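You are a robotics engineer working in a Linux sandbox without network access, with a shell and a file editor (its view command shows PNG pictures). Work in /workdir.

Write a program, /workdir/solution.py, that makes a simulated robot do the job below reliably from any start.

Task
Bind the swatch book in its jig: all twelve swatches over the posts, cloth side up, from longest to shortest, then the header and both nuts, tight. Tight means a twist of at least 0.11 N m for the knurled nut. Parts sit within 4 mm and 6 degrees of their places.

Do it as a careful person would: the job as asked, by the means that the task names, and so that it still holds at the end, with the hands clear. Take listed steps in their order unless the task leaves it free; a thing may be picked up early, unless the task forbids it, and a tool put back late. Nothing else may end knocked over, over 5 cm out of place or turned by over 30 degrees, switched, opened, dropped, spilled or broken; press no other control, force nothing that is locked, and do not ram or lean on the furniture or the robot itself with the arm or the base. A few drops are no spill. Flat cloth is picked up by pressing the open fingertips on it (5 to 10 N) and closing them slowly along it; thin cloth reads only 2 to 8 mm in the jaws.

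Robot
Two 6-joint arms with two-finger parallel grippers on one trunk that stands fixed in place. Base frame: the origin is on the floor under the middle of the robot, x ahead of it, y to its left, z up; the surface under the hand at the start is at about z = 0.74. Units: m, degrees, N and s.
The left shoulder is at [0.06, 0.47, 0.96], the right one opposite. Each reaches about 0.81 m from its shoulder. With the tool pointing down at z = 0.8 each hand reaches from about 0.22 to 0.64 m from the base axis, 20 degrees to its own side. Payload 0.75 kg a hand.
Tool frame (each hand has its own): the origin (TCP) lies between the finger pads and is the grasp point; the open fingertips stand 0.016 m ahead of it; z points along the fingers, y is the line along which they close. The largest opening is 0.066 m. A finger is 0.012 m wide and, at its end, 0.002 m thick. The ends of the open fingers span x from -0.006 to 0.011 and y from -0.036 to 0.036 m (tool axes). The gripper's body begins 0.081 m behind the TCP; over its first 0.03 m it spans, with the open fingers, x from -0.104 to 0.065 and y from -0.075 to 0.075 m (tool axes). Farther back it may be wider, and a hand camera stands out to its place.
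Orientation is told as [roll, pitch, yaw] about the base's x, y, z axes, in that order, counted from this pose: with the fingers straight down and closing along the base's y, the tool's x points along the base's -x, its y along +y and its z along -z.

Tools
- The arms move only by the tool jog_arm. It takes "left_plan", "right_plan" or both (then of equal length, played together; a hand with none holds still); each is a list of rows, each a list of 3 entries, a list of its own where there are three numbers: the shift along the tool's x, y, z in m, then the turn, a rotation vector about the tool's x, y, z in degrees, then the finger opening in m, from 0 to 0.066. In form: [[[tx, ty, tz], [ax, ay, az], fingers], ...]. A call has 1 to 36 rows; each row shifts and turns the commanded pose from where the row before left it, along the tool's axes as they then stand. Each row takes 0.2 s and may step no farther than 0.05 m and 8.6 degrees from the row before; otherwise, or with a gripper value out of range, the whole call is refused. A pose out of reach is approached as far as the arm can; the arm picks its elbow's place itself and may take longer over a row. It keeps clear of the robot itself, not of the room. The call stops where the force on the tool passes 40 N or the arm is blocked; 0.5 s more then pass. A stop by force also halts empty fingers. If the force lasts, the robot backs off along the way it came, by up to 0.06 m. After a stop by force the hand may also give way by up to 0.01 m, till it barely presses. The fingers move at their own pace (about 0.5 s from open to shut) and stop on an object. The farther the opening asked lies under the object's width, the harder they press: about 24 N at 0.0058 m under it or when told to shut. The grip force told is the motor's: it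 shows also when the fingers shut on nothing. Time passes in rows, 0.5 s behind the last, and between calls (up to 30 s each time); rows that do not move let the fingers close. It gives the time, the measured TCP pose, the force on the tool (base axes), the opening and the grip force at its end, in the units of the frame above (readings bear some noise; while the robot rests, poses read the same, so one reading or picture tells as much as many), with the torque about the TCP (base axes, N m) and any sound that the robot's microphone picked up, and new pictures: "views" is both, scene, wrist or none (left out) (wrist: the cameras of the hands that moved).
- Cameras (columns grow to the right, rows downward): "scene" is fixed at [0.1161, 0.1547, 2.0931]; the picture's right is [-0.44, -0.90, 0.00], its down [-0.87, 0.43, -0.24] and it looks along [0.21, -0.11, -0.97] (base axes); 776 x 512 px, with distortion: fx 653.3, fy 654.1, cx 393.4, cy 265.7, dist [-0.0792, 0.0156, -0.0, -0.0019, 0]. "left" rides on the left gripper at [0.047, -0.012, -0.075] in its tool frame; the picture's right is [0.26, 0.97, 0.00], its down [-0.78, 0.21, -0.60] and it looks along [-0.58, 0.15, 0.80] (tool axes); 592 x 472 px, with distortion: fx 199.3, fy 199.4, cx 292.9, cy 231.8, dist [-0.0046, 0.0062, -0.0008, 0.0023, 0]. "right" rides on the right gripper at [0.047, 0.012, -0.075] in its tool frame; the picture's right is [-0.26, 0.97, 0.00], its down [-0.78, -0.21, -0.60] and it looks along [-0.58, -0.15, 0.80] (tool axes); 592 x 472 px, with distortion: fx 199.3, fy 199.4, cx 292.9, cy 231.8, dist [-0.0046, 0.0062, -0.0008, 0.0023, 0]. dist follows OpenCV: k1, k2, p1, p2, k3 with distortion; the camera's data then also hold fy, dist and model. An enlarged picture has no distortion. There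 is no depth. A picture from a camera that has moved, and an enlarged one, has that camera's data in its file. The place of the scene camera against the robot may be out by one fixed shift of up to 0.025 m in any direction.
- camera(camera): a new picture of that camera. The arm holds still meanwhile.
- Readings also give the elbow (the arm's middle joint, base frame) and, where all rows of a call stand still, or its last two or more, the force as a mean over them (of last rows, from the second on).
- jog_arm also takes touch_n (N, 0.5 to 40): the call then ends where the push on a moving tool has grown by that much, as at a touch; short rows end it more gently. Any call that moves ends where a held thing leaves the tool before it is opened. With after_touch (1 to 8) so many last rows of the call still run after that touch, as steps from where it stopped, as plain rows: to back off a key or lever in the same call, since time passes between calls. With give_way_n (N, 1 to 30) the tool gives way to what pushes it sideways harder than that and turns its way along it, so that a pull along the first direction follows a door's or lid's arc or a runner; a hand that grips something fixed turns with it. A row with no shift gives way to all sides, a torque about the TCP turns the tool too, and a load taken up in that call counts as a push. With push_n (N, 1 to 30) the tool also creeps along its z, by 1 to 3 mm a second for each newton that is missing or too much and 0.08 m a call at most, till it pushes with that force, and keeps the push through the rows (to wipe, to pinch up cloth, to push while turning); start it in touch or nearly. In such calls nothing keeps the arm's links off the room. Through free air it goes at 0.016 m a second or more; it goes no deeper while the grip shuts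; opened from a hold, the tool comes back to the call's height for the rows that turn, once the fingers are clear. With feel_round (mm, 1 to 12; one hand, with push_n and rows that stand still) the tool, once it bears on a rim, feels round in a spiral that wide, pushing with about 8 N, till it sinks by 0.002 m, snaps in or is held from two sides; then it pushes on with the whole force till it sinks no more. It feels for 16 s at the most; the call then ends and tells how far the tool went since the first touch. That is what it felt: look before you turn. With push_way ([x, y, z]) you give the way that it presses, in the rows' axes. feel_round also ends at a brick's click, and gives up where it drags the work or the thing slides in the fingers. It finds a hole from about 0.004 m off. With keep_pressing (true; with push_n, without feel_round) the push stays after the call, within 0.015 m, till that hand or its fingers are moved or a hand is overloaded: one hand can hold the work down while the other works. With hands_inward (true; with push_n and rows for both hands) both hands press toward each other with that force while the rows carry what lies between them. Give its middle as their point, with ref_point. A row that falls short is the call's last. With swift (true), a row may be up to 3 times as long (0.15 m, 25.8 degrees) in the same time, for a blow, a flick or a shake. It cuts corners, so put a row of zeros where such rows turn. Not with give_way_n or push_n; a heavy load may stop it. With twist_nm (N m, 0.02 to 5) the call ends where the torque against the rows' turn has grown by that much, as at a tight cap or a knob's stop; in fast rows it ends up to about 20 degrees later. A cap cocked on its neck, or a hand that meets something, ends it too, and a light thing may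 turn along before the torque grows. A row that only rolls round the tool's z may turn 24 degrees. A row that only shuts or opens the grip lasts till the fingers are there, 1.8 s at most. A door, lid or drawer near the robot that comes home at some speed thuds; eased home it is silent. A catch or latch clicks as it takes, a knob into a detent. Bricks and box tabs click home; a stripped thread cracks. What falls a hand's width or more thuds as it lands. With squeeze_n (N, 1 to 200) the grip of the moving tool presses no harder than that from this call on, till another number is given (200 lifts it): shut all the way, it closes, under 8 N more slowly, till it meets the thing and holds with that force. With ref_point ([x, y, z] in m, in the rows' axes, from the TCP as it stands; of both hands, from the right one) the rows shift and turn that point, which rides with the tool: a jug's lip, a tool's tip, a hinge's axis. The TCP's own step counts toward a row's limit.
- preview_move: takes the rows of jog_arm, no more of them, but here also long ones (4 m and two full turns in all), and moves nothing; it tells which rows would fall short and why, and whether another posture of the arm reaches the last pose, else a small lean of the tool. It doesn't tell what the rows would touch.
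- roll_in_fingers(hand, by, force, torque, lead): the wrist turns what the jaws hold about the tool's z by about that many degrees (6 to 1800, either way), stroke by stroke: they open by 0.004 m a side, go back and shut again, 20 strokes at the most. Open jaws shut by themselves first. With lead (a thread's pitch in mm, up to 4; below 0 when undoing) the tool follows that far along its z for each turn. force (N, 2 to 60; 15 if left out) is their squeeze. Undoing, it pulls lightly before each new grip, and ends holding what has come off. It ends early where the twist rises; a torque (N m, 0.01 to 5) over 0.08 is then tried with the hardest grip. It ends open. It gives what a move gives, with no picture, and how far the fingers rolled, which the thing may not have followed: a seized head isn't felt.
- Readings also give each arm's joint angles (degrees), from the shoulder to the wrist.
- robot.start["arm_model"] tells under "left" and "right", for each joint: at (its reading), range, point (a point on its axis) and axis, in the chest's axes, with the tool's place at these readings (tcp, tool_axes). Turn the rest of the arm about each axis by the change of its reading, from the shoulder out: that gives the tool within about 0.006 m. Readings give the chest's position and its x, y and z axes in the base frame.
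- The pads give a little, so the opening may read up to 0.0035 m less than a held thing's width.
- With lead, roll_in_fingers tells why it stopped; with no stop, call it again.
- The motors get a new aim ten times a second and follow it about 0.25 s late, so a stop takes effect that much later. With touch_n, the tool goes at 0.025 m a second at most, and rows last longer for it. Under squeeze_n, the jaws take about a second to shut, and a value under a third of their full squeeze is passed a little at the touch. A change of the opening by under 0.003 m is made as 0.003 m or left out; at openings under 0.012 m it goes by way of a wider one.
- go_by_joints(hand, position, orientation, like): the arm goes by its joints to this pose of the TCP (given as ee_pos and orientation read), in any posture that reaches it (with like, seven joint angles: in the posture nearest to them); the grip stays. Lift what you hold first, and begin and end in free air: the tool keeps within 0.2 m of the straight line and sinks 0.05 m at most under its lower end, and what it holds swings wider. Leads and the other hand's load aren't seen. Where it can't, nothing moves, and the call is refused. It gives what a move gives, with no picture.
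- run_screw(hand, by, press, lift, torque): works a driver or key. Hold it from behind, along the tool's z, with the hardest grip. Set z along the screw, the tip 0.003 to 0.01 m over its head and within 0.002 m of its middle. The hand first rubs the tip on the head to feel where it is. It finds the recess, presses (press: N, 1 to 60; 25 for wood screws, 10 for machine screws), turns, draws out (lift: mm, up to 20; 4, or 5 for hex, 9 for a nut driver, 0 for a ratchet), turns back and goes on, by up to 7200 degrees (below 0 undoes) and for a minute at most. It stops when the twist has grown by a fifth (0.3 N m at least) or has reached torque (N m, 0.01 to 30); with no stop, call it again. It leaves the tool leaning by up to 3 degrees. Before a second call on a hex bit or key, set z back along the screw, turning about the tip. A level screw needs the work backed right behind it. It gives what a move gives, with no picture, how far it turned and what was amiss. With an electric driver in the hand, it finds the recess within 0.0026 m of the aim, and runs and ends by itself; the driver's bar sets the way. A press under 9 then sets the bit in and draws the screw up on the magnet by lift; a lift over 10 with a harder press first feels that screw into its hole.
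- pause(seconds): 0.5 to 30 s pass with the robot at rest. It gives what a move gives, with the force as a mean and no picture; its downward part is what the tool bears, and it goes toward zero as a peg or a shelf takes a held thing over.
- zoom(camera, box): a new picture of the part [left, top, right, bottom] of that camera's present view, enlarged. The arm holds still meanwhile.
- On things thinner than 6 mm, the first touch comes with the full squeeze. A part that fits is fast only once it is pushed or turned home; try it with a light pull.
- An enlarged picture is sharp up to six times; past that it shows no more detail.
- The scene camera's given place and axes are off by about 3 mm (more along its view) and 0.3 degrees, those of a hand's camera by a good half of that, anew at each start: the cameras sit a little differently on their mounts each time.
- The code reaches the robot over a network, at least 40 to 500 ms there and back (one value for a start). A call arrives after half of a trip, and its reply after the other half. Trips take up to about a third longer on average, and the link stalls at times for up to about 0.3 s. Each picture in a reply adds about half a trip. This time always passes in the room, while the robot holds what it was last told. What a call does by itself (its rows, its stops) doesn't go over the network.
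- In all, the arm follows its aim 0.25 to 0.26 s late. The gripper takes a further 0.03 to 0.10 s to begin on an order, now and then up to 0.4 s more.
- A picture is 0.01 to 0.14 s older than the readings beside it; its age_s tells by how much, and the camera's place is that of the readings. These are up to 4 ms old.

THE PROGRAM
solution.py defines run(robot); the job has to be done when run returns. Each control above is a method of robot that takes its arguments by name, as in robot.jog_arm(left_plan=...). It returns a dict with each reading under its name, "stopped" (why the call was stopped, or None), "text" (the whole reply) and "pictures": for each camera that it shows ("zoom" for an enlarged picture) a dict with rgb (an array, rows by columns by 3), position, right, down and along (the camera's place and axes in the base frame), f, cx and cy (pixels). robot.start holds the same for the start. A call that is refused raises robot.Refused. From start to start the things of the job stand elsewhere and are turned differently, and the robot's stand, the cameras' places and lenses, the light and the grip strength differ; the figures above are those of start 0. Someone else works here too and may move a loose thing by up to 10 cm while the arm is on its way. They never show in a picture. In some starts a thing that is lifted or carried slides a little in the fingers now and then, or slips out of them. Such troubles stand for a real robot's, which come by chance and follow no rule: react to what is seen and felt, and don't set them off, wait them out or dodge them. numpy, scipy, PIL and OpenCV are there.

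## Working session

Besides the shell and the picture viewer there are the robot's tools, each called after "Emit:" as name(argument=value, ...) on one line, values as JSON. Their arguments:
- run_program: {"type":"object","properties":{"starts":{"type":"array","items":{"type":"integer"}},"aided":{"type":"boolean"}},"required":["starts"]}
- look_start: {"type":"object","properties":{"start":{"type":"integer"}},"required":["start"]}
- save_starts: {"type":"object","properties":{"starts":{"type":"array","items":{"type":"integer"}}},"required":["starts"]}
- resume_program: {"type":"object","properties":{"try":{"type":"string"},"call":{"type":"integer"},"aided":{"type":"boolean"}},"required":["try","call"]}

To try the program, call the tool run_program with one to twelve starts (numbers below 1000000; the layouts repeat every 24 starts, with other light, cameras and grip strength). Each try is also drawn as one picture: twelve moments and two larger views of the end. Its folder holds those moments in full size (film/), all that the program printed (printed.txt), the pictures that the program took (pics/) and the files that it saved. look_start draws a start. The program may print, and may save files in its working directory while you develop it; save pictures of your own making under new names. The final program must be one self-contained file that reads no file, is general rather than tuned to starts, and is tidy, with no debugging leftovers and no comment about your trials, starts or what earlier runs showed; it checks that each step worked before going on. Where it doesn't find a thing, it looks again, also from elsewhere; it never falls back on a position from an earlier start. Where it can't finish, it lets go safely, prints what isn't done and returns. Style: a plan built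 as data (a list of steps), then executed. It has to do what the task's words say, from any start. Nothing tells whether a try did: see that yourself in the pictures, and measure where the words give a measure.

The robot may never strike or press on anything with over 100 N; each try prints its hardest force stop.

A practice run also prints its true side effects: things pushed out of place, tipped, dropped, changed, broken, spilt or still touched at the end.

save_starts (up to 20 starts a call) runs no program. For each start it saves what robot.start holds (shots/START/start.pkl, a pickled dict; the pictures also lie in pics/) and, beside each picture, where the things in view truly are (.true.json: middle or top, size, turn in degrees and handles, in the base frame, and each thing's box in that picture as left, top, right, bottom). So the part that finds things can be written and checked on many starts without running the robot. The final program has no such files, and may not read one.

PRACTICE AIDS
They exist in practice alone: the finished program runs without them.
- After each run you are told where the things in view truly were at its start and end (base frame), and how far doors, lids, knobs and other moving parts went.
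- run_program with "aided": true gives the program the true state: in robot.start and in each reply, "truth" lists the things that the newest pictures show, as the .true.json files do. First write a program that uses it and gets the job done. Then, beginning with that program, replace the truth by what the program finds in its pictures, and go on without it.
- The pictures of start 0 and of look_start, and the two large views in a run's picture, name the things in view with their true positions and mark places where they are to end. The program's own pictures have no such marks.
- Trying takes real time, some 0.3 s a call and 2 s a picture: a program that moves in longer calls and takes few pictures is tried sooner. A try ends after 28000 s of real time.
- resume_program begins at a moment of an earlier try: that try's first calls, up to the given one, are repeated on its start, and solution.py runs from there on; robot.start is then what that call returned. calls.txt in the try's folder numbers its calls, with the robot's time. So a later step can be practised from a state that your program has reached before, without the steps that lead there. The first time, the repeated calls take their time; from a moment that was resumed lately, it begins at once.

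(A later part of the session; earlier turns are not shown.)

```bash
cd /workdir; cat src/a_geometry.py src/b_view.py
```

```text
"""Binds the swatch book: twelve swatches over the posts, longest first, then header and nuts.

Lengths are in metres and angles in radians, except where the robot's interface asks for degrees.
A pose is a 4 x 4 matrix. A flat part's frame lies on its top face midway between its holes, with
x toward the holed end; a nut's frame lies on its top; a hand's frame lies between its fingertips.
"""
from contextlib import suppress
from dataclasses import dataclass, replace

import cv2
import numpy as np
from scipy import ndimage
from scipy.optimize import least_squares
from scipy.spatial.transform import Rotation

DEG = np.pi / 180
UP = np.array([0.0, 0.0, 1.0])
TABLE = 0.74
RIBS = 0.754

WIDTH = 0.058                 # of swatches and header
HEAD = 0.012                  # from the holes to the end of the part
HOLE_Y = 0.020
SWATCH_LENGTHS = [0.172 - 0.010 * i for i in range(12)]
SWATCH_THICK, SWATCH_HOLE = 0.005, 0.00365
HEADER_LENGTH, HEADER_THICK, HEADER_HOLE, BEVEL = 0.042, 0.010, 0.004, 0.0005
NUT_RADIUS, NUT_CROWN, NUT_FOOT, NUT_HEIGHT = 0.0083, 0.007, 0.0077, 0.016
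BACK_TOP, BACK_LENGTH, BACK_WIDTH = 0.755, 0.188, 0.072
POSTS_AHEAD = 0.076           # of the middle of the book's back
POST_TOP, POST_RADIUS, POST_CROWN, THREAD_LENGTH = 0.833, 0.003, 0.002, 0.010
TIP_ABOVE_HEADER, PITCH = 0.0096, 0.001
OPEN = 0.066


class Trouble(Exception):
    """A step did not work out."""


class Stopped(Trouble):
    """A move ended early."""


# ---------------------------------------------------------------- poses

inv = np.linalg.inv


def unit(v):
    v = np.asarray(v, float)
    return v / np.maximum(np.linalg.norm(v, axis=-1, keepdims=True), 1e-12)


def turn(rotvec):
    return cv2.Rodrigues(np.array(rotvec, float))[0]


def turn_of(R):
    return Rotation.from_matrix(R[:3, :3]).as_rotvec()


def frame(R=None, p=(0, 0, 0)):
    T = np.eye(4)
    T[:3, 3] = p
    if R is not None:
        T[:3, :3] = R
    return T


def shift(x=0.0, y=0.0, z=0.0):
    return frame(None, (x, y, z))


def level(x, y, z, yaw=0.0):
    return frame(turn((0, 0, yaw)), (x, y, z))


def apply(T, points):
    return np.asarray(points, float) @ T[:3, :3].T + T[:3, 3]


def nudge(T, d):
    return T @ frame(turn(d[3:6]), d[:3])


def gap(A, B):
    """Shift and turn from pose A to pose B, in A's axes."""
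    D = inv(A) @ B
    return np.r_[D[:3, 3], turn_of(D)]


def heading(T):
    return np.arctan2(-T[..., 0, 1], T[..., 1, 1])


def tilt(T):
    return np.arccos(np.clip(T[2, 2], -1, 1))


def levelled(T):
    return level(*T[:3, 3], heading(T))


def raised(T, z):
    return shift(z=max(z - T[2, 3], 0)) @ T


def wrap(angle):
    return (angle + np.pi) % (2 * np.pi) - np.pi


DOWN = np.diag([-1.0, 1.0, -1.0])


def pointing(lean, yaw=0.0):
    """Hand turn: fingers down, then pointed forward by lean, then turned about the vertical."""
    return frame(turn((0, 0, yaw)) @ turn((0, -lean, 0)) @ DOWN)


# ---------------------------------------------------------------- pictures and model fitting

class View:
    """A picture with its camera."""

    def __init__(self, picture):
        self.img = picture["rgb"].astype(np.float32)
        self.height, self.width = self.img.shape[:2]
        self.focal = np.array([picture["f"], picture.get("fy", picture["f"])])
        self.centre = np.array([picture["cx"], picture["cy"]])
        self.dist = np.array(picture.get("dist", np.zeros(5)), float)
        axes = np.array([picture["right"], picture["down"], picture["along"]]).T
        self.T = frame(Rotation.from_matrix(axes).as_matrix(), picture["position"])
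        self.covered = np.zeros((self.height, self.width), np.uint8)

    def pixels(self, local):
        depth = np.maximum(local[..., 2], 1e-3)
        x, y = local[..., 0] / depth, local[..., 1] / depth
        k1, k2, p1, p2, k3 = self.dist
        r = np.minimum(x * x + y * y, 5)
        g = 1 + k1 * r + k2 * r * r + k3 * r ** 3
        bent = [x * g + 2 * p1 * x * y + p2 * (r + 2 * x * x), y * g + p1 * (r + 2 * y * y) + 2 * p2 * x * y]
        return np.stack(bent, -1) * self.focal + self.centre

    def project(self, points, T=np.eye(4)):
        return self.pixels(apply(inv(self.T) @ T, points))

    def scale(self, point):
        """Pixels to the metre at a point."""
        return self.focal[0] / max(apply(inv(self.T), point)[2], 1e-3)

    def shows(self, uv, margin=2):
        u, v = uv[..., 0], uv[..., 1]
        inside = (u > margin) & (u < self.width - 1 - margin) & (v > margin) & (v < self.height - 1 - margin)
        rows, cols = np.clip(v, 0, self.height - 1).astype(int), np.clip(u, 0, self.width - 1).astype(int)
        return inside & (self.covered[rows, cols] == 0)

    def sample(self, uv):
        grid = np.asarray(uv, np.float32).reshape(len(uv), -1, 2)
        values = cv2.remap(self.img, grid[..., 0], grid[..., 1], cv2.INTER_LINEAR, borderMode=cv2.BORDER_REPLICATE)
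        return values.reshape(np.shape(uv)[:-1] + (3,))

    def cover(self, points, T=np.eye(4), margin=0.0):
        """Marks the outline of a convex body as hiding what is behind it."""
        hull = cv2.convexHull(np.clip(self.project(points, T), -9000, 9000).round().astype(np.int32))
        cv2.fillConvexPoly(self.covered, hull, 1)
        if margin >= 1:
            cv2.polylines(self.covered, [hull], True, 1, int(2 * margin))

    def patch(self, T, xs, ys):
        """The picture on a grid in a pose's xy plane, where it is seen, and the grid's points."""
        grid = np.stack(list(np.meshgrid(xs, ys, indexing="ij")) + [np.zeros((len(xs), len(ys)))], -1)
        local = apply(inv(self.T) @ T, grid)
        uv = self.pixels(local)
        return self.sample(uv), self.shows(uv) & (local[..., 2] > 0.02), apply(T, grid)

    def colour(self, T, xs, ys):
        values, seen, _ = self.patch(T, xs, ys)
        return np.median(values[seen], axis=0) if seen.sum() >= 3 else None


def whiteness(rgb):
    return rgb.min(-1)


def brightness(rgb):
    return rgb.mean(-1)


def darkness(rgb):
    return -rgb.mean(-1)


def any_colour(rgb):
    return rgb


def likeness(colour, shade=1.0):
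    """A channel that is highest for this colour, also where it is dimmed down to that share."""
    def channel(rgb):
        light = np.clip(rgb @ colour / (colour @ colour + 1), shade, 1)[..., None] if shade < 1 else 1
        return -np.linalg.norm(rgb - light * colour, axis=-1) / np.sqrt(3)
    return any_colour if colour is None else channel


def line(a, b, outward, count):
    """Edge samples, one to a row: place, tangent, outward direction."""
    a, b = np.array(a, float), np.array(b, float)
    along = (np.arange(count)[:, None] + 0.5) / count
    return np.c_[a + along * (b - a), np.tile(unit(b - a), (count, 1)), np.tile(outward, (count, 1))]


def arc(centre, radius, count, outward=1, start=0.0, span=2 * np.pi):
    angle = start + (np.arange(count) + 0.5) * span / count
    ray = np.c_[np.cos(angle), np.sin(angle), np.zeros(count)]
    return np.c_[np.array(centre) + radius * ray, np.cross(UP, ray), outward * ray]


def project_edges(view, edges, local):
    """Place, tangent and outward normal of each edge sample in the picture."""
    uv = view.pixels(apply(local, edges[:, :3]))
    along = unit(view.pixels(apply(local, edges[:, :3] + 1e-4 * edges[:, 3:6])) - uv)
    normal = np.c_[-along[:, 1], along[:, 0]]
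    outward = view.pixels(apply(local, edges[:, :3] + 1e-4 * edges[:, 6:9])) - uv
    return uv, along, normal * np.where((outward * normal).sum(1) < 0, -1, 1)[:, None]


def find_edges(view, edges, local, reach, channel):
    """Looks across each edge sample for a fall of the channel (for any step, if it has colours)."""
    uv, along, normal = project_edges(view, edges, local)
    steps = np.arange(-reach - 2, reach + 2.01, 0.5)
    across = uv[:, None] + steps[None, :, None] * normal[:, None]
    profile = channel(sum(view.sample(across + k * along[:, None]) for k in (-1.5, 0, 1.5)) / 3)
    fall = profile[:, :-2] - profile[:, 2:]
    fall = (fall[:, :-2] + 2 * fall[:, 1:-1] + fall[:, 2:]) / 4
    if fall.ndim == 3:
        fall = np.linalg.norm(fall, axis=2) / np.sqrt(3)
    steps = steps[2:-2]
    peak = np.argmax((fall * np.exp(-0.5 * (steps / reach) ** 2))[:, 1:-1], axis=1) + 1
    a, b, c = (fall[np.arange(len(peak)), peak + k] for k in (-1, 0, 1))
    offset = steps[peak] + 0.5 * np.clip(0.5 * (a - c) / np.minimum(a - 2 * b + c, -1e-6), -1, 1)
    found = uv + offset[:, None] * normal
    seen = view.shows(uv) & view.shows(found)
    return found, normal, seen, np.clip((b - 1.5) / 5, 0, 1)


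def peaks(score, least, apart, most=400):
    score = np.float32(score)
    found = np.argwhere((score == cv2.dilate(score, np.ones((2 * apart + 1,) * 2))) & (score > least))
    return found[np.argsort(-score[tuple(found.T)])][:most]


def align(view, groups, start, reach):
    """The pose, moved across the line of sight to the two places where its edges best meet those of the picture."""
    local = inv(view.T) @ start
    shrink = min(1 / (0.0005 * view.scale(start[:3, 3])), 1.0)
    small = cv2.resize(view.img, None, fx=shrink, fy=shrink, interpolation=cv2.INTER_AREA)
    half = int(reach * view.scale(start[:3, 3]) * shrink) + 1
    offsets = np.mgrid[-half:half + 1, -half:half + 1][::-1]
    score = -0.15 * (offsets ** 2).sum(0) / half ** 2
    for edges, channel, _ in groups(start):
        values = np.float32(channel(small)).reshape(small.shape[:2] + (-1,))
        slopes = np.stack([ndimage.gaussian_filter(values, (1, 1, 0), order=order) for order in ((0, 1, 0), (1, 0, 0))], -1)
        slopes = np.pad(slopes, [(half, half)] * 2 + [(0, 0)] * 2)
        uv, normals = project_edges(view, edges, local)[::2]
        for (u, v), normal in zip(((uv + 0.5) * shrink).astype(int)[view.shows(uv)], normals[view.shows(uv)]):
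            fall = -slopes[v:v + 2 * half + 1, u:u + 2 * half + 1] @ normal
            fall = fall[..., 0] if fall.shape[2] == 1 else np.linalg.norm(fall, axis=2) / np.sqrt(3)
            score += cv2.dilate(np.tanh(fall / 3), np.ones((3, 3))) / len(edges)
    best = (peaks(cv2.GaussianBlur(score, (0, 0), 1), -1, 3, 2)[:, ::-1] - half) / shrink
    return [view.T @ shift(*(offset / view.focal * local[2, 3])) @ local for offset in best]


@dataclass
class Fit:
    T: np.ndarray
    seen: np.ndarray          # for each group of edges, the share that the picture shows
    support: np.ndarray       # and the share of those that lie on an edge of the picture


def merit(fit):
    """The share of a model's edges in view that were found."""
    return fit.support @ fit.seen / max(fit.seen.sum(), 0.8)


def fit_pose(view, groups, start, doubt, search, prior=None):
    """Moves a model till its edges lie on those of the picture.

    groups(pose) lists (edges, channel, roughness); doubt is that of the prior pose along and about
    its axes; search is how far from the start the edges are looked for. As blur moves an edge
    toward its dark side, each group may also swell or shrink a little.
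    """
    to_camera = inv(view.T)
    local = to_camera @ start
    anchor = local if prior is None else to_camera @ prior
    scale = view.scale(start[:3, 3])
    member = np.vstack([np.tile(row, (len(e), 1)) for row, (e, _, _) in zip(np.eye(len(groups(start))), groups(start))])
    swell = np.zeros(member.shape[1])
    firmness = 1 / np.r_[doubt, swell + 0.4] ** 2
    for reach in np.geomspace(max(search * scale, 3.0), max(2.0, 0.0005 * scale), 5):
        sets = groups(view.T @ local)
        points = np.vstack([e[:, :3] for e, _, _ in sets])
        parts = [find_edges(view, e, local, reach, channel) for e, channel, _ in sets]
        found, normal, seen, clear = (np.concatenate(column) for column in zip(*parts))
        noise = member @ [np.hypot(0.4, rough * scale) for _, _, rough in sets]

        def misses(pose):
            return ((view.pixels(apply(pose, points)) - found) * normal).sum(1) + member @ swell
        slope = np.c_[np.array([(misses(nudge(local, 1e-5 * d)) - misses(local)) / 1e-5 for d in np.eye(6)]).T, member]
        for _ in range(4):
            miss = misses(local)
            trust = seen * clear / (1 + (miss / np.hypot(reach / 4, noise)) ** 2) ** 2 / noise ** 2
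            weight = slope.T @ (trust[:, None] * slope) + np.diag(firmness)
            step = -np.linalg.solve(weight, slope.T @ (trust * miss) + firmness * np.r_[gap(anchor, local), swell])
            local, swell = nudge(local, step[:6]), swell + step[6:]
    good = seen & (clear > 0.3) & (abs(misses(local)) < 2 * noise + 0.3)
    return Fit(view.T @ local, seen @ member / member.sum(0), good @ member / np.maximum(seen @ member, 1))
```

```bash
cd /workdir; cat src/c_arm.py src/d_parts.py
```

```text
# ---------------------------------------------------------------- an arm

JOINTS = [0, 1, 3, 4, 5, 6]
FINGERTIPS = shift(0.0025, 0, 0.016)          # in the frame of the robot's TCP
TIP_HALF = 0.0049
STRAIGHT, STRETCH = 0.606, 0.594              # from shoulder to wrist: the most there is, and the most in use
CALIBRATION_DOUBT = np.r_[np.array([0.7, 1, 1, 3, 3, 3]) * DEG,      # joint offsets
                          [0.02, 0.02, 0.01], [0.4 * DEG] * 3,       # base
                          [0.001, 0.001, 0.002], [0.2 * DEG] * 3,    # hand
                          [1.5 * DEG] * 5]                           # sag for each metre of lever
MOUNT_DOUBT = [0.002] * 3 + [0.25 * DEG] * 3
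# A joint sticks till its command is this far ahead, going the negative or the positive way.
LEAD = np.array([[-0.12, -0.3, -0.9, -0.25, -0.35, -0.2], [0.12, -0.3, 0.0, 0.2, 0.25, 0.1]]) * DEG
LEAD_DOUBT = np.array([0.08, 0.35, 0.25, 0.12, 0.15, 0.1]) * DEG
LIFT_LEAD = 3.6 * DEG                         # more for the shoulder going up, for each metre of lever
JITTER = np.array([0.0008] * 3 + [0.12 * DEG] * 3)                   # with which a command is carried out


def finger_edges(opening):
    edges = []
    for side in (-1, 1):
        near, far = np.array([TIP_HALF, side * opening / 2, 0]), np.array([-TIP_HALF, side * opening / 2, 0])
        inner, outer = np.array([-0.38, side * 0.11, -1]), np.array([0.19, side * 0.47, -1])
        back = near + (0, side * 0.00247, 0)
        edges += [line(near + 0.15 * (far - near), near + 0.85 * (far - near), (0, -side, 0), 10),
                  line(far + 0.002 * inner, far + 0.02 * inner, (0, -side, 0), 12),
                  line(back + 0.002 * outer, back + 0.02 * outer, (1, 0, 0), 12)]
    return np.vstack(edges)


def finger_corners(opening, side):
    y = opening / 2
    corners = [(TIP_HALF, y, 0), (-TIP_HALF, y, 0), (TIP_HALF, y + 0.0025, 0),
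               (-0.028, y + 0.0066, -0.06), (0.0163, y + 0.031, -0.06), (0.027, y + 0.0066, -0.06)]
    return np.array(corners) * (1, side, 1)


def ahead_of_trunk(T):
    """How much nearer to the robot's trunk a hand at the height of the table could come."""
    forward, reversed_by = T[..., 0, 2], np.maximum(T[..., 0, 0], 0)
    return T[..., 0, 3] - 0.241 - 0.018 * T[..., 0, 1] ** 2 - forward * (0.095 + 0.2 * (forward > 0) * reversed_by)


class Arm:
    """One arm: where its fingertips truly are, and how to get them somewhere in spite of friction."""

    def __init__(self, robot, name):
        self.robot, self.name = robot, name
        self.side = 1 if name == "left" else -1
        model, chest = robot.start["arm_model"][name], np.array(robot.start["chest position"])
        self.zero = np.array(model["at"])[JOINTS] * DEG
        self.limits = np.array(model["range"])[JOINTS] * DEG
        self.points = np.array(model["point"])[JOINTS] + chest
        self.axes = unit(np.array(model["axis"])[JOINTS])
        self.home = frame(Rotation.from_matrix(np.array(model["tool_axes"]).T).as_matrix(), model["tcp"] + chest)
        self.wrist = apply(inv(self.home @ FINGERTIPS), self.points[4])
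        self.errors = np.zeros(len(CALIBRATION_DOUBT))
        self.lens = View(robot.start["pictures"][name])
        self.told_mount = inv(self.home @ FINGERTIPS) @ self.lens.T
        self.mount = self.told_mount
        self.opening = OPEN
        self.held = self.load = None          # the part in the fingers, and its pose in the hand's frame
        self.taken_at = None                  # the hand's pose as it took that part
        self.read(robot.start)
        self.command, self.in_step = self.tcp, False          # after a stop, the command is only roughly known
        self.way = np.zeros(6)
        self.lead, self.lead_doubt = LEAD.ravel().copy(), np.diag(np.tile(LEAD_DOUBT, 2) ** 2)

    # ---- kinematics

    def chain(self, q):
        """The TCP as the motors would tell it, and its Jacobian."""
        R, p, axes, points = np.eye(3), np.zeros(3), [], []
        for axis, point, angle in zip(self.axes, self.points, q - self.zero):
            axes.append(R @ axis)
            points.append(R @ point + p)
            R = R @ turn(axis * angle)
            p = points[-1] - R @ point
        T = frame(R, p) @ self.home
        return T, np.c_[np.cross(axes, T[:3, 3] - points), axes].T

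    def hand(self, q, errors=None):
        """The true pose of the fingertips at these joint readings."""
        e = self.errors if errors is None else errors
        lever = self.chain(q)[1][2]
        sag = [0, e[18] * lever[1] + e[19] * lever[2], e[20] * lever[2], e[21] * lever[3], e[22] * lever[4], 0]
        base = nudge(shift(*self.points[1]), e[6:12]) @ shift(*-self.points[1])
        return nudge(base @ self.chain(q + e[:6] + sag)[0] @ FINGERTIPS, e[12:18])

    def joints_for_tcp(self, T, q):
        for _ in range(30):
            here, J = self.chain(q)
            miss = np.r_[T[:3, 3] - here[:3, 3], turn_of(T @ inv(here))]
            if abs(miss).max() < 2e-6:
                return q
            step = np.linalg.solve(J.T @ J + 1e-7 * np.eye(6), J.T @ miss)
            q = q + step * min(1.0, 0.3 / abs(step).max())
        raise Trouble("a pose is out of reach")

    def joints_for(self, T, q):
        for _ in range(3):
            q = self.joints_for_tcp(T @ inv(self.hand(q)) @ self.chain(q)[0], q)
        return q

    def outstretch(self, T):
        """The line from the shoulder to the wrist for a pose of the hand."""
        return T[..., :3, :3] @ self.wrist + T[..., :3, 3] - self.points[1] - self.errors[6:9]

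    def slopes(self, T):
        """How steeply the upper arm rises, and how far the wrist is bent, for a pose of the hand."""
        span = self.outstretch(T)
        length = np.linalg.norm(span, axis=-1)
        rise, fold = np.arcsin(span[..., 2] / length), np.arccos(np.minimum(length / STRAIGHT, 1))
        forearm = unit(span * (1, 1, 0)) * np.cos(rise - fold)[..., None] + UP * np.sin(rise - fold)[..., None]
        bend = np.arccos(np.clip((forearm * T[..., :3, 2]).sum(-1), -1, 1))
        return rise + fold, np.where(T[..., 2, 2] < forearm[..., 2] + 0.3 * bend, bend, 0)

    @property
    def lowest_slope(self):
        return self.slopes(self.hand(np.array([35 * DEG, self.limits[1, 1], 40 * DEG, 0, 25 * DEG, 0])))[0]

    def azimuth(self, T):
        """The direction from the shoulder to a place."""
        return np.arctan2(T[..., 1, 3] - self.points[1, 1], T[..., 0, 3] - self.points[1, 0])

    def allowed(self, q):
        margin = np.array([3, 0, 22, 3, 3, 4]) * DEG
        return bool(np.all((q > self.limits[:, 0] + margin) & (q < self.limits[:, 1] - margin)) and q[4] > 8 * DEG)

    def posture(self, T):
        """Joint readings that put the hand there, elbow up; None if there are none."""
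        span = self.outstretch(T)
        if np.linalg.norm(span) > STRETCH or np.hypot(*span[:2]) < 0.15:
            return None
        azimuth = np.arctan2(span[1], span[0])
        q = np.array([-self.side * azimuth, 20 * DEG, 90 * DEG, 0, 60 * DEG, -self.side * wrap(azimuth - heading(T))])
        try:
            q = self.joints_for(T, q)
        except Trouble:
            return None
        q[5] = wrap(q[5])
        told = self.chain(q)[0] @ FINGERTIPS
        return q if self.allowed(q) and (told[2, 3] > TABLE + 0.1 or ahead_of_trunk(told) > 0.004) else None

    def pulled_in(self, T, spare=0.002):
        """The pose, drawn toward the shoulder as far as the reach demands."""
        span = self.outstretch(T)
        excess = np.hypot(*span[:2]) - np.sqrt((STRETCH - spare) ** 2 - span[2] ** 2)
        return shift(*(-max(excess, 0) * unit(span[:2]))) @ T

    # ---- readings

    def read(self, reply):
        self.reply = reply
        R = Rotation.from_euler("xyz", reply[self.name + "_orientation"], degrees=True).as_matrix() @ DOWN
        self.tcp = frame(R, reply[self.name + "_ee_pos"])
        self.width = reply[self.name + "_gripper_width"]
        q = np.array(reply[self.name + "_joint angles"])[JOINTS] * DEG
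        here, J = self.chain(q)
        weigh = np.diag([1e4] * 3 + [1e3] * 3) ** 2
        miss = np.r_[self.tcp[:3, 3] - here[:3, 3], turn_of(self.tcp @ inv(here))]
        self.q = q + np.linalg.solve(J.T @ weigh @ J + 1e6 * np.eye(6), J.T @ weigh @ miss)

    @property
    def pose(self):
        return self.hand(self.q) @ inv(self.chain(self.q)[0]) @ self.tcp

    def look(self, points=None, T=np.eye(4)):
        """A picture from the hand's camera; enlarged around the points, if any are given."""
        if points is None:
            view = View(self.robot.camera(camera=self.name)["pictures"][self.name])
        else:
            self.lens.T = self.pose @ self.mount
            view = enlarged(self.robot, self.name, self.lens, apply(T, points))
        told = view.T @ inv(self.told_mount) @ inv(FINGERTIPS)
        view.hand = self.hand(self.q) @ inv(self.chain(self.q)[0]) @ told
        view.T = view.hand @ self.mount
        for side in (-1, 1):
            view.cover(finger_corners(self.width, side), view.hand, margin=2 + view.focal[0] / 200)
        return view

    # ---- motion

    def swing_to(self, q):
        """A free move by the joints, which also makes the commanded pose known."""
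        goal = self.chain(q + self.lead_at(q, np.zeros(6))[0])[0]
        angles = Rotation.from_matrix(goal[:3, :3] @ DOWN).as_euler("xyz", degrees=True)
        self.read(self.robot.go_by_joints(hand=self.name, position=goal[:3, 3].tolist(), orientation=angles.tolist(),
                                          like=np.insert(q / DEG, 2, 0).tolist()))
        self.command, self.in_step, self.way = goal, True, np.zeros(6)

    def leg(self, A, B, q, step):
        """Joint readings, a row apart, that take the hand from A to B with the wrist on a straight line."""
        start, end = apply(A, self.wrist), apply(B, self.wrist)
        yaw = wrap(heading(B) - heading(A))
        for spin in (yaw, yaw - np.sign(yaw) * 2 * np.pi):
            rest = turn_of(inv(A) @ level(0, 0, 0, -spin) @ B)
            count = int(np.ceil(max(np.linalg.norm(B[:3, 3] - A[:3, 3]) / step, np.linalg.norm(end - start) / step,
                                    np.hypot(spin, np.linalg.norm(rest)) / min(8 * DEG, step * 6), 1)))
            path = [q]
            for t in np.arange(1, count + 1) / count:
                R = turn((0, 0, t * spin)) @ A[:3, :3] @ turn(t * rest)
                path.append(self.joints_for(frame(R, start + t * (end - start) - R @ self.wrist), path[-1]))
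            if all(self.allowed(p) for p in path[-1:]) and max(abs(p[5]) for p in path) < self.limits[5, 1]:
                return path[1:]
        raise Trouble("the joints do not allow a move")

    def move(self, *poses, step=0.03, free=True, **options):
        """Takes the hand through the poses; free says that nothing should hold it back."""
        path, last = [], self.pose
        for T in poses:
            path += self.leg(last, T, path[-1] if path else self.q, step)
            last = T
        self.follow(path, free, **options)

    def lead_at(self, q, way):
        """How far the command has to be ahead of the joints, and how that rests on what was learnt."""
        share = np.c_[np.diag(1 - way), np.diag(1 + way)] / 2
        lead = share @ self.lead
        lead[1] += share[1, 1] * LIFT_LEAD * self.chain(q)[1][2, 1]
        return lead, share

    def follow(self, path, free=True, **options):
        """Plays joint readings as rows, each led by the lag that friction and sag will cause."""
        stuck_at, before, way, aims = self.q, self.q, np.zeros(6), []
        for q in path:
            moving = abs(q - stuck_at) > 0.04 * DEG
            way, stuck_at = np.where(moving, np.sign(q - stuck_at), way), np.where(moving, q, stuck_at)
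            aims.append(np.minimum(q + self.lead_at(q, way)[0], self.limits[:, 1] - 0.2 * DEG))
        self.play([self.chain(q)[0] for q in aims], **options)
        self.way = np.where(way == 0, self.way, way)
        if free and self.in_step:
            self.learn(aims[-1] - self.q, way, self.q - before, len(path) > 1)

    def learn(self, lag, way, travel, surely_moved):
        """Updates the leads from the joints that slid, or that should have and did not."""
        drift = np.tile(LEAD_DOUBT, 2) * (0.12 + 0.6 * abs(travel[1:5]).max())
        self.lead_doubt += np.diag(drift ** 2)
        expected, share = self.lead_at(self.q, way)
        surprise = lag - expected
        telling = (way != 0) & (surely_moved | (way * travel > 0.05 * DEG) | (way * surprise > 0))
        spread = inv(self.chain(self.q)[1]) * JITTER
        noise = (spread @ spread.T + np.diag(LEAD_DOUBT / 4) ** 2)[np.ix_(telling, telling)]
        share = share[telling]
        gain = self.lead_doubt @ share.T @ inv(share @ self.lead_doubt @ share.T + noise)
        self.lead += gain @ surprise[telling]
        self.lead_doubt -= gain @ share @ self.lead_doubt

    def play(self, commands, **options):
        rows, aims = [], [self.command]
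        for T in commands:
            d = gap(aims[-1], T)
            count = int(max(np.linalg.norm(d[:3]) / 0.048, np.linalg.norm(d[3:]) / (8.4 * DEG))) + 1
            for k in range(count):
                d = gap(aims[-1], T) / (count - k)
                rows.append([d[:3].tolist(), (d[3:] / DEG).tolist(), self.opening])
                aims.append(nudge(aims[-1], d))
        for first in range(0, len(rows), 36):
            self.read(self.robot.jog_arm(**{self.name + "_plan": rows[first:first + 36]}, **options))
            self.command = aims[min(first + 36, len(rows))]
            if self.reply["stopped"] or "out of reach" in self.reply["text"]:
                self.command, self.in_step = self.chain(self.q + self.lead_at(self.q, np.zeros(6))[0])[0], False
                raise Stopped(self.reply["stopped"] or "a pose is out of reach")

    def grip(self, opening):
        self.opening = opening
        self.play([self.command])

    def creep(self, T, point=(0, 0, 0), free=True, stir=0.0):
        """A short move that brings a point riding with the hand to where it is at this pose, and stirs it there.

        The hand rather leans a little than turn back a stiff joint, which would land less exactly.
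        """
        weigh = 1 / np.array([0.0002, 0.0002, 0.0005, 1.0 * DEG, 1.0 * DEG, 0.2 * DEG])
        ease = np.array([5, 1, 1, 5, 5, 5]) * DEG
        for _ in range(3):
            q = self.q
            for _ in range(2):
                here, (tcp, J) = self.hand(q) @ inv(self.hand(self.q)) @ self.pose, self.chain(q + self.errors[:6])
                J[:3] += np.cross(J[3:].T, apply(inv(here @ inv(FINGERTIPS)), apply(here, point)) @ tcp[:3, :3].T).T
                miss = np.r_[apply(T, point) - apply(here, point), turn_of(T @ inv(here))]
                q = q + np.linalg.lstsq(np.r_[weigh[:, None] * J, np.diag(1 / ease)], np.r_[weigh * miss, (self.q - q) / ease], rcond=None)[0]
            slight = ((q - self.q) * self.way < 0) & (abs(q - self.q) < np.array([0, 0.2, 0.5, 0, 0, 0]) * DEG)
< truncated lines 284-361 >
...ut with the same middle as at T, turned by yaw: standing, or lying with its foot toward its heading."""
    middle = apply(T, (0, 0, -NUT_HEIGHT / 2))
    return level(*middle, heading(T) + yaw) @ pitched(90 * DEG * lying) @ shift(z=NUT_HEIGHT / 2)


def box_outline(front, back, half, sides="fblr", z=0.0):
    """The front, back, left and right edge of a level rectangle."""
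    edges = []
    for name, a, b, outward in (("f", (front, -half), (front, half), (1, 0, 0)), ("b", (back, -half), (back, half), (-1, 0, 0)),
                                ("l", (back, half), (front, half), (0, 1, 0)), ("r", (back, -half), (front, -half), (0, -1, 0))):
        if name in sides:
            a, b = np.r_[a, z], np.r_[b, z]
            inset, count = 0.002 * unit(b - a), int(np.clip(np.linalg.norm(b - a) / 0.003, 6, 30))
            edges.append(line(a + inset, b - inset, outward, count))
    return np.vstack(edges)


def hole_rims(radius):
    return np.vstack([arc((0, y, 0), radius, 12, outward=-1) for y in (-HOLE_Y, HOLE_Y)])


def eye_in(view, T):
    return apply(inv(T), view.T[:3, 3])


def cloth_colour(view, T):
    return view.colour(T, np.linspace(-0.044, -0.018, 9), np.linspace(-0.022, 0.022, 15))


def swatch_edges(view, part, T):
    """Its holes, the outline of its head, and the sides, the tail and the front edge of its cloth."""
    cloth, tail = likeness(cloth_colour(view, T)), HEAD - part.length
    groups = [(hole_rims(SWATCH_HOLE), whiteness, 0.0001), (box_outline(HEAD, -HEAD, WIDTH / 2, "flr"), whiteness, 0.0001)]
    groups += [(box_outline(-HEAD, tail, WIDTH / 2, sides), cloth, rough) for sides, rough in (("lr", 0.0003), ("b", 0.001), ("f", 0.0002))]
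    return lambda pose: groups


def header_edges(view, part, T):
    """Its holes, the far edges of its top, and the upper and lower edges of the sides in view."""
    colour, box = view.colour(T, np.linspace(-0.008, 0.009, 7), np.linspace(-0.013, 0.013, 9)), (HEAD, HEAD - part.length, WIDTH / 2)
    x, y, _ = eye_in(view, T)
    near = [name for name, facing in zip("fblr", (x > box[0], x < box[1], y > box[2], y < -box[2])) if facing]
    groups = [(hole_rims(HEADER_HOLE), likeness(colour), 0.0001), (box_outline(*box, set("fblr") - set(near)), likeness(colour), 0.0001)]
    if near:
        groups += [(box_outline(*box, near), brightness, 0.0001), (box_outline(*box, near, BEVEL - part.thick), likeness(colour, 0.2), 0.0005)]
    return lambda pose: groups


def cylinder_sides(eye, centre, radius, top, bottom, count):
    """The two lines along which an upright cylinder turns away from the eye."""
    to_eye = eye[:2] - centre
    middle, half = np.arctan2(to_eye[1], to_eye[0]), np.arccos(min(radius / np.linalg.norm(to_eye), 1))
    rays = [np.array([np.cos(middle + s * half), np.sin(middle + s * half), 0]) for s in (-1, 1)]
    return np.vstack([line(np.r_[centre, top] + radius * r, np.r_[centre, bottom] + radius * r, r, count) for r in rays]), middle, half


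def nut_edges(view, part, T):
    """The rim of its top, and its sides with the rim of its foot; of a face that is turned away only the near part."""
    def groups(pose):
        eye = eye_in(view, pose)
        sides, middle, half = cylinder_sides(eye, np.zeros(2), NUT_RADIUS, -0.003, -NUT_HEIGHT + 0.003, 7)

        def rim(z, radius, count, faced):
            reach = np.pi if faced else 0.6 * half
            return arc((0, 0, z), radius, count, start=middle - reach, span=2 * reach)
        top = rim(0, NUT_RADIUS if eye[2] > 0.5 else NUT_CROWN, 24, eye[2] > 0.005)
        foot = rim(-NUT_HEIGHT, NUT_FOOT, 14, eye[2] < -NUT_HEIGHT - 0.005)
        return [(top, any_colour, 0.0001), (np.vstack([sides, foot]), any_colour, 0.0002)]
    return groups


def tip_edges(view):
    def groups(pose):
        sides, middle, _ = cylinder_sides(eye_in(view, pose), np.zeros(2), POST_RADIUS - 0.0001, -0.0015, -0.008, 10)
        return [(arc((0, 0, 0), POST_CROWN, 10, start=middle + np.pi - 1.3, span=2.6), any_colour, 0.00005), (sides, any_colour, 0.0001),
                (arc((0, 0, 0), POST_CROWN, 8, start=middle - 1.3, span=2.6), any_colour, 0.0001)]
    return groups


def edges_of(view, part, T):
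    return {"swatch": swatch_edges, "header": header_edges, "nut": nut_edges}[part.kind](view, part, T)


def fit_part(view, part, start, doubt, search, prior=None):
    return fit_pose(view, edges_of(view, part, start), start, doubt, search, prior)


def locate(view, part, expected, doubt, reach):
    """Fits a part that may be as far as reach from where it is expected."""
    starts = [expected] + align(view, edges_of(view, part, expected), expected, reach)
    return max((fit_part(view, part, start, doubt, 0.0015, expected) for start in starts), key=merit)


def best_pose(view, part, guesses, reach):
    """Tries pairs of a pose and its doubt till one fits clearly; gives the best fit's pose, None if none will do."""
    fits = []
    for T, doubt in guesses:
        fits.append(locate(view, part, T, doubt, reach))
        note("    fit", part.name, "%.2f" % merit(fits[-1]), dshow(gap(T, fits[-1].T)), fits[-1].seen.round(2), fits[-1].support.round(2))
        if merit(fits[-1]) > CLEARLY:
            break
    best = max(fits, key=merit)
    return best.T if merit(best) > LEAST_MERIT[part.kind] else None


def convincing(fit, least=0.6):
    """Whether the first two groups of edges, which tell what the thing is, were both found."""
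    return bool(np.all(fit.seen[:2] > 0.35) and np.all(fit.support[:2] > least))


def fit_tip(view, header, y):
    """The place of the tip of the post that stands out of this hole of the header; None if it does not show."""
    middle = levelled(header) @ shift(0, y, TIP_ABOVE_HEADER)
    away = unit((middle[:3, 3] - view.T[:3, 3]) * (1, 1, 0))
    fits = [fit_pose(view, tip_edges(view), shift(*(along * away + aside * np.cross(UP, away))) @ middle,
                     [0.001, 0.001, 0.0002, 1e-4, 1e-4, 1e-4], 0.0005, middle)
            for along in (-0.001, 0, 0.001) for aside in (-0.0005, 0.0005)]
    best = max(fits, key=merit)
    note("  tip", mm(gap(middle, best.T)[:3]), best.seen.round(2), best.support.round(2))
    return best.T[:3, 3] if merit(best) > 0.72 and np.linalg.norm(gap(middle, best.T)[:2]) < 0.0025 else None


def sight_post(view, tip, reach):
    """How far to the left and up a post appears from this tip, found by its thread; None if it does not show."""
    grain, eye = 0.0001, eye_in(view, tip)
    upright = tip @ frame(turn((0, 90 * DEG, 0)))
    downs, lefts = np.arange(-0.002, 0.025, grain), np.arange(-0.006 - reach, 0.006 + reach, grain)
    values, seen, _ = view.patch(upright, downs, lefts)
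    grey = values.mean(2)

    def along_post(img, top, bottom):
        rows = (downs > top) & (downs < bottom)
        return (img * seen)[rows].sum(0) / np.maximum(seen[rows].sum(0), 20)

    def beside(profile, offset):
        return [ndimage.shift(profile, side * offset / grain, order=1) for side in (-1, 1)]
    ripple = ndimage.uniform_filter1d(grey, 10, axis=1)
    ripple = abs(ndimage.gaussian_filter1d(ripple, 1.5, axis=0) - ndimage.uniform_filter1d(ripple, 10, axis=0))
    ripple = ndimage.uniform_filter1d(along_post(np.tanh(ripple / 4), 0.004, 0.01), 45)
    edge = np.linalg.norm(ndimage.gaussian_filter(values, (8, 1.2, 0), order=(0, 1, 0)), axis=2)
    edge = along_post(np.tanh(edge / 6), 0.003, 0.025)
    radius = POST_RADIUS * np.hypot(*eye[:2]) / abs(eye[0]) - 0.00005
    score = np.sqrt(np.prod(beside(edge, radius), axis=0)) + ripple - np.mean(beside(ripple, 0.0052), axis=0)
    column = np.argmax(score * (abs(lefts) < reach))
    middle = abs(lefts - lefts[column]) < 0.0018
    shade = ndimage.uniform_filter1d(values[:, middle].mean(1), 20, axis=0)
    rough = ndimage.uniform_filter1d(abs(ndimage.gaussian_filter(grey, (1.2, 3), order=(1, 0)))[:, middle].mean(1), 20)
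    step = np.linalg.norm(np.roll(shade, 10, axis=0) - np.roll(shade, -10, axis=0), axis=1) / np.sqrt(3)
    fall = (step + 4 * np.roll(rough, 8) - 12 * np.roll(rough, -14)) * ndimage.minimum_filter1d(seen[:, middle].all(1), 30)
    expected = THREAD_LENGTH + POST_RADIUS * eye[2] / np.hypot(*eye[:2])
    row = np.argmax(fall * (abs(downs - expected) < reach))
    note("   post score %.2f fall %.0f" % (score[column], fall[row]))
    return None if score[column] < 0.45 or fall[row] < 12 else (lefts[column], expected - downs[row])


def fit_posts(view, posts, reach):
    """The pose of the posts' tips near the given one; None unless both show."""
    rows, sighted = list(np.diag(1 / np.array([0.002, 0.003, 0.001]))), [0, 0, 0]
    for y in (-HOLE_Y, HOLE_Y):
        tip = posts @ shift(y=y)
        found, eye = sight_post(view, tip, reach), eye_in(view, tip) + THREAD_LENGTH * UP
        if found is None:
            return None
        rows += [np.array([-eye[1] / eye[0], 1, 0]) / 0.0001, np.array([-eye[2] / eye[0], 0, 1]) / 0.0003]
        sighted += [found[0] / 0.0001, found[1] / 0.0003]
    offset, strain = np.linalg.lstsq(np.array(rows), sighted, rcond=None)[:2]
    return posts @ shift(*offset) if strain[0] < 40 else None


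# ---------------------------------------------------------------- searching a level plane in a picture

CELL = 0.001


def doubt_of(depth, slope):
    """The doubt about a pose that a search has found."""
    return [0.03, 0.03, depth, slope, slope, 0.1]


def span(middle, half):
    return np.arange(middle - half, middle + half, CELL)


def find_heads(view, z, xs, ys):
    """Poses of white heads with two holes; which way each points is left open."""
    values, seen, points = view.patch(shift(z=z), xs, ys)
    white = cv2.GaussianBlur(whiteness(values), (0, 0), 0.8)
    ring = np.min([np.roll(white, (round(6.2 * np.cos(a)), round(6.2 * np.sin(a))), (0, 1)) for a in np.arange(8) * np.pi / 4], axis=0)
    holes = peaks(cv2.GaussianBlur((ring - white) / (ring + 20) * seen * (ring > 70), (0, 0), 0.8), 0.08, 3)
    places, levels = points[tuple(holes.T)], ring[tuple(holes.T)]
    heads = []
    for i, j in np.argwhere(np.triu(abs(np.linalg.norm(places[:, None] - places, axis=2) - 2 * HOLE_Y) < 0.006)):
        across = places[i] - places[j]
        T = level(*(places[i] + places[j]) / 2, np.arctan2(-across[0], across[1]))
        between, shown, _ = view.patch(T, np.linspace(-0.008, 0.008, 9), np.linspace(-0.012, 0.012, 13))
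        if shown.mean() > 0.6 and np.percentile(whiteness(between[shown]), 3) > 0.8 * min(levels[i], levels[j]):
            red, _, blue = np.median(between[shown], axis=0)
            if blue < 1.2 * red:
                heads.append(T)
    return heads


def cloth_length(view, T):
    """The length of a swatch with this head: as far as the first step in colour behind it."""
    xs = -np.arange(0.02, 0.19, CELL / 2)
    values = view.patch(T, xs, np.linspace(-0.025, 0.025, 26))[0]
    values = ndimage.uniform_filter(values, (2, 5, 1))
    step = np.median(np.linalg.norm(values[6:] - values[:-6], axis=2), axis=1)
    first = np.argmax(step > 14 + 2 * np.median(step[:40]))
    return HEAD - xs[3 + first + np.argmax(step[first:first + 6])]


def find_swatches(view, z, xs, ys, doubt):
    """Pose and length of each swatch that lies cloth side up, the clearest first."""
    fits, found = [], []
    for head in find_heads(view, z, xs, ys):
        ways = [fit_part(view, Part("swatch", "", max(cloth_length(view, T), SWATCH_LENGTHS[-1]), SWATCH_THICK), T, doubt, 0.002)
                for T in (head, head @ level(0, 0, 0, np.pi))]
        fits.append(max(ways, key=lambda fit: fit.support[2] + 0.3 * fit.support[3]))
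    for fit in sorted(fits, key=lambda fit: -fit.support.sum()):
        length = cloth_length(view, fit.T)
        new = all(np.linalg.norm(gap(fit.T, T)[:2]) > 0.02 for T, _ in found)
        if new and convincing(fit, 0.7) and fit.support[2] > 0.4 and length > 0.05:
            found.append((fit.T, length))
    return found


def best_rectangle(score, points, length, width, yaws):
    """The pose (of its middle) of the rectangle that stands out most from a band around it."""
    reach = int(np.hypot(length, width) / 2 / CELL) + 8
    x, y = np.mgrid[-reach:reach + 1, -reach:reach + 1] * CELL
    best = (-np.inf, None)
    for yaw in yaws:
        out = np.maximum(abs(x * np.cos(yaw) + y * np.sin(yaw)) - length / 2, abs(y * np.cos(yaw) - x * np.sin(yaw)) - width / 2)
        inside, band = out < 0, (out > 0) & (out < 0.006)
        match = cv2.filter2D(np.float32(score), -1, np.float32(inside / inside.sum() - band / band.sum()), borderType=cv2.BORDER_CONSTANT)
        at = np.unravel_index(np.argmax(match), match.shape)
        if match[at] > best[0]:
            best = (match[at], level(*points[at], yaw))
    return best


def navy(ratio):
    """How much a colour, given as its ratio to the table's, is that of the book's covers."""
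    red, green, blue = np.moveaxis(ratio, -1, 0)
    tint = (blue - red) / (blue + red + 0.05)
    return np.clip((tint - 0.08) / 0.1, 0, 1) * (tint < 0.5) * (green > 0.25) * (green < 1.2) * (green < 0.9 * blue) * (green > red)


def find_header(view, part, table, z, xs, ys, doubt):
    values, seen, points = view.patch(shift(z=z), xs, ys)
    match, T = best_rectangle(navy(values / table) * seen, points, part.length, WIDTH, np.arange(0, 180, 7.5) * DEG)
    if match < 0.35:
        return None

    def lettering(pose):
        return np.percentile(view.patch(pose, span(-0.018, 0.006), span(0, 0.013))[0][..., 0], 90)
    T = max((T @ level(0, 0, 0, yaw) @ shift(*-part.middle()) for yaw in (0, np.pi)), key=lettering)
    fit = fit_part(view, part, T, doubt, 0.003)
    return fit.T if convincing(fit, 0.5) else None


def find_nuts(view, table, z, xs, ys, doubt, most):
    values, seen, points = view.patch(shift(z=z), xs, ys)
    red, green, blue = np.moveaxis(values / table, -1, 0)
    brass = np.maximum(np.clip(((green - blue) / (green + blue + 0.05) - 0.12) / 0.15, 0, 1) * (red > 0.7 * green) * (green > 0.7),
                       np.clip((green - 1.55) / 0.2, 0, 1)) * seen
    radius = np.hypot(*np.mgrid[-15:16, -15:16]) * CELL
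    top, ring = radius < NUT_RADIUS - CELL, (radius > NUT_RADIUS + CELL) & (radius < 0.015)
    score = cv2.filter2D(np.float32(brass), -1, np.float32(top / top.sum() - ring / ring.sum()))
    nuts, nut = [], Part("nut", "", 2 * NUT_RADIUS, NUT_HEIGHT)
    for at in peaks(score, 0.35, 8, 30):
        fit = fit_part(view, nut, level(*points[tuple(at)]), doubt[:3] + [1e-4] * 3, 0.002)
        inner, outer = (view.sample(view.project(arc((0, 0, 0), r, 24)[:, :3], fit.T)) for r in (0.005, 0.0105))
        contrast = np.percentile(np.linalg.norm(inner - outer, axis=1), 15) / np.linalg.norm(table)
        nuts.append((score[tuple(at)] + fit.support[0] + 2 * min(contrast, 0.3), fit.T))
    return [T for quality, T in sorted(nuts, key=lambda found: -found[0])[:most] if quality > 1.75]
```

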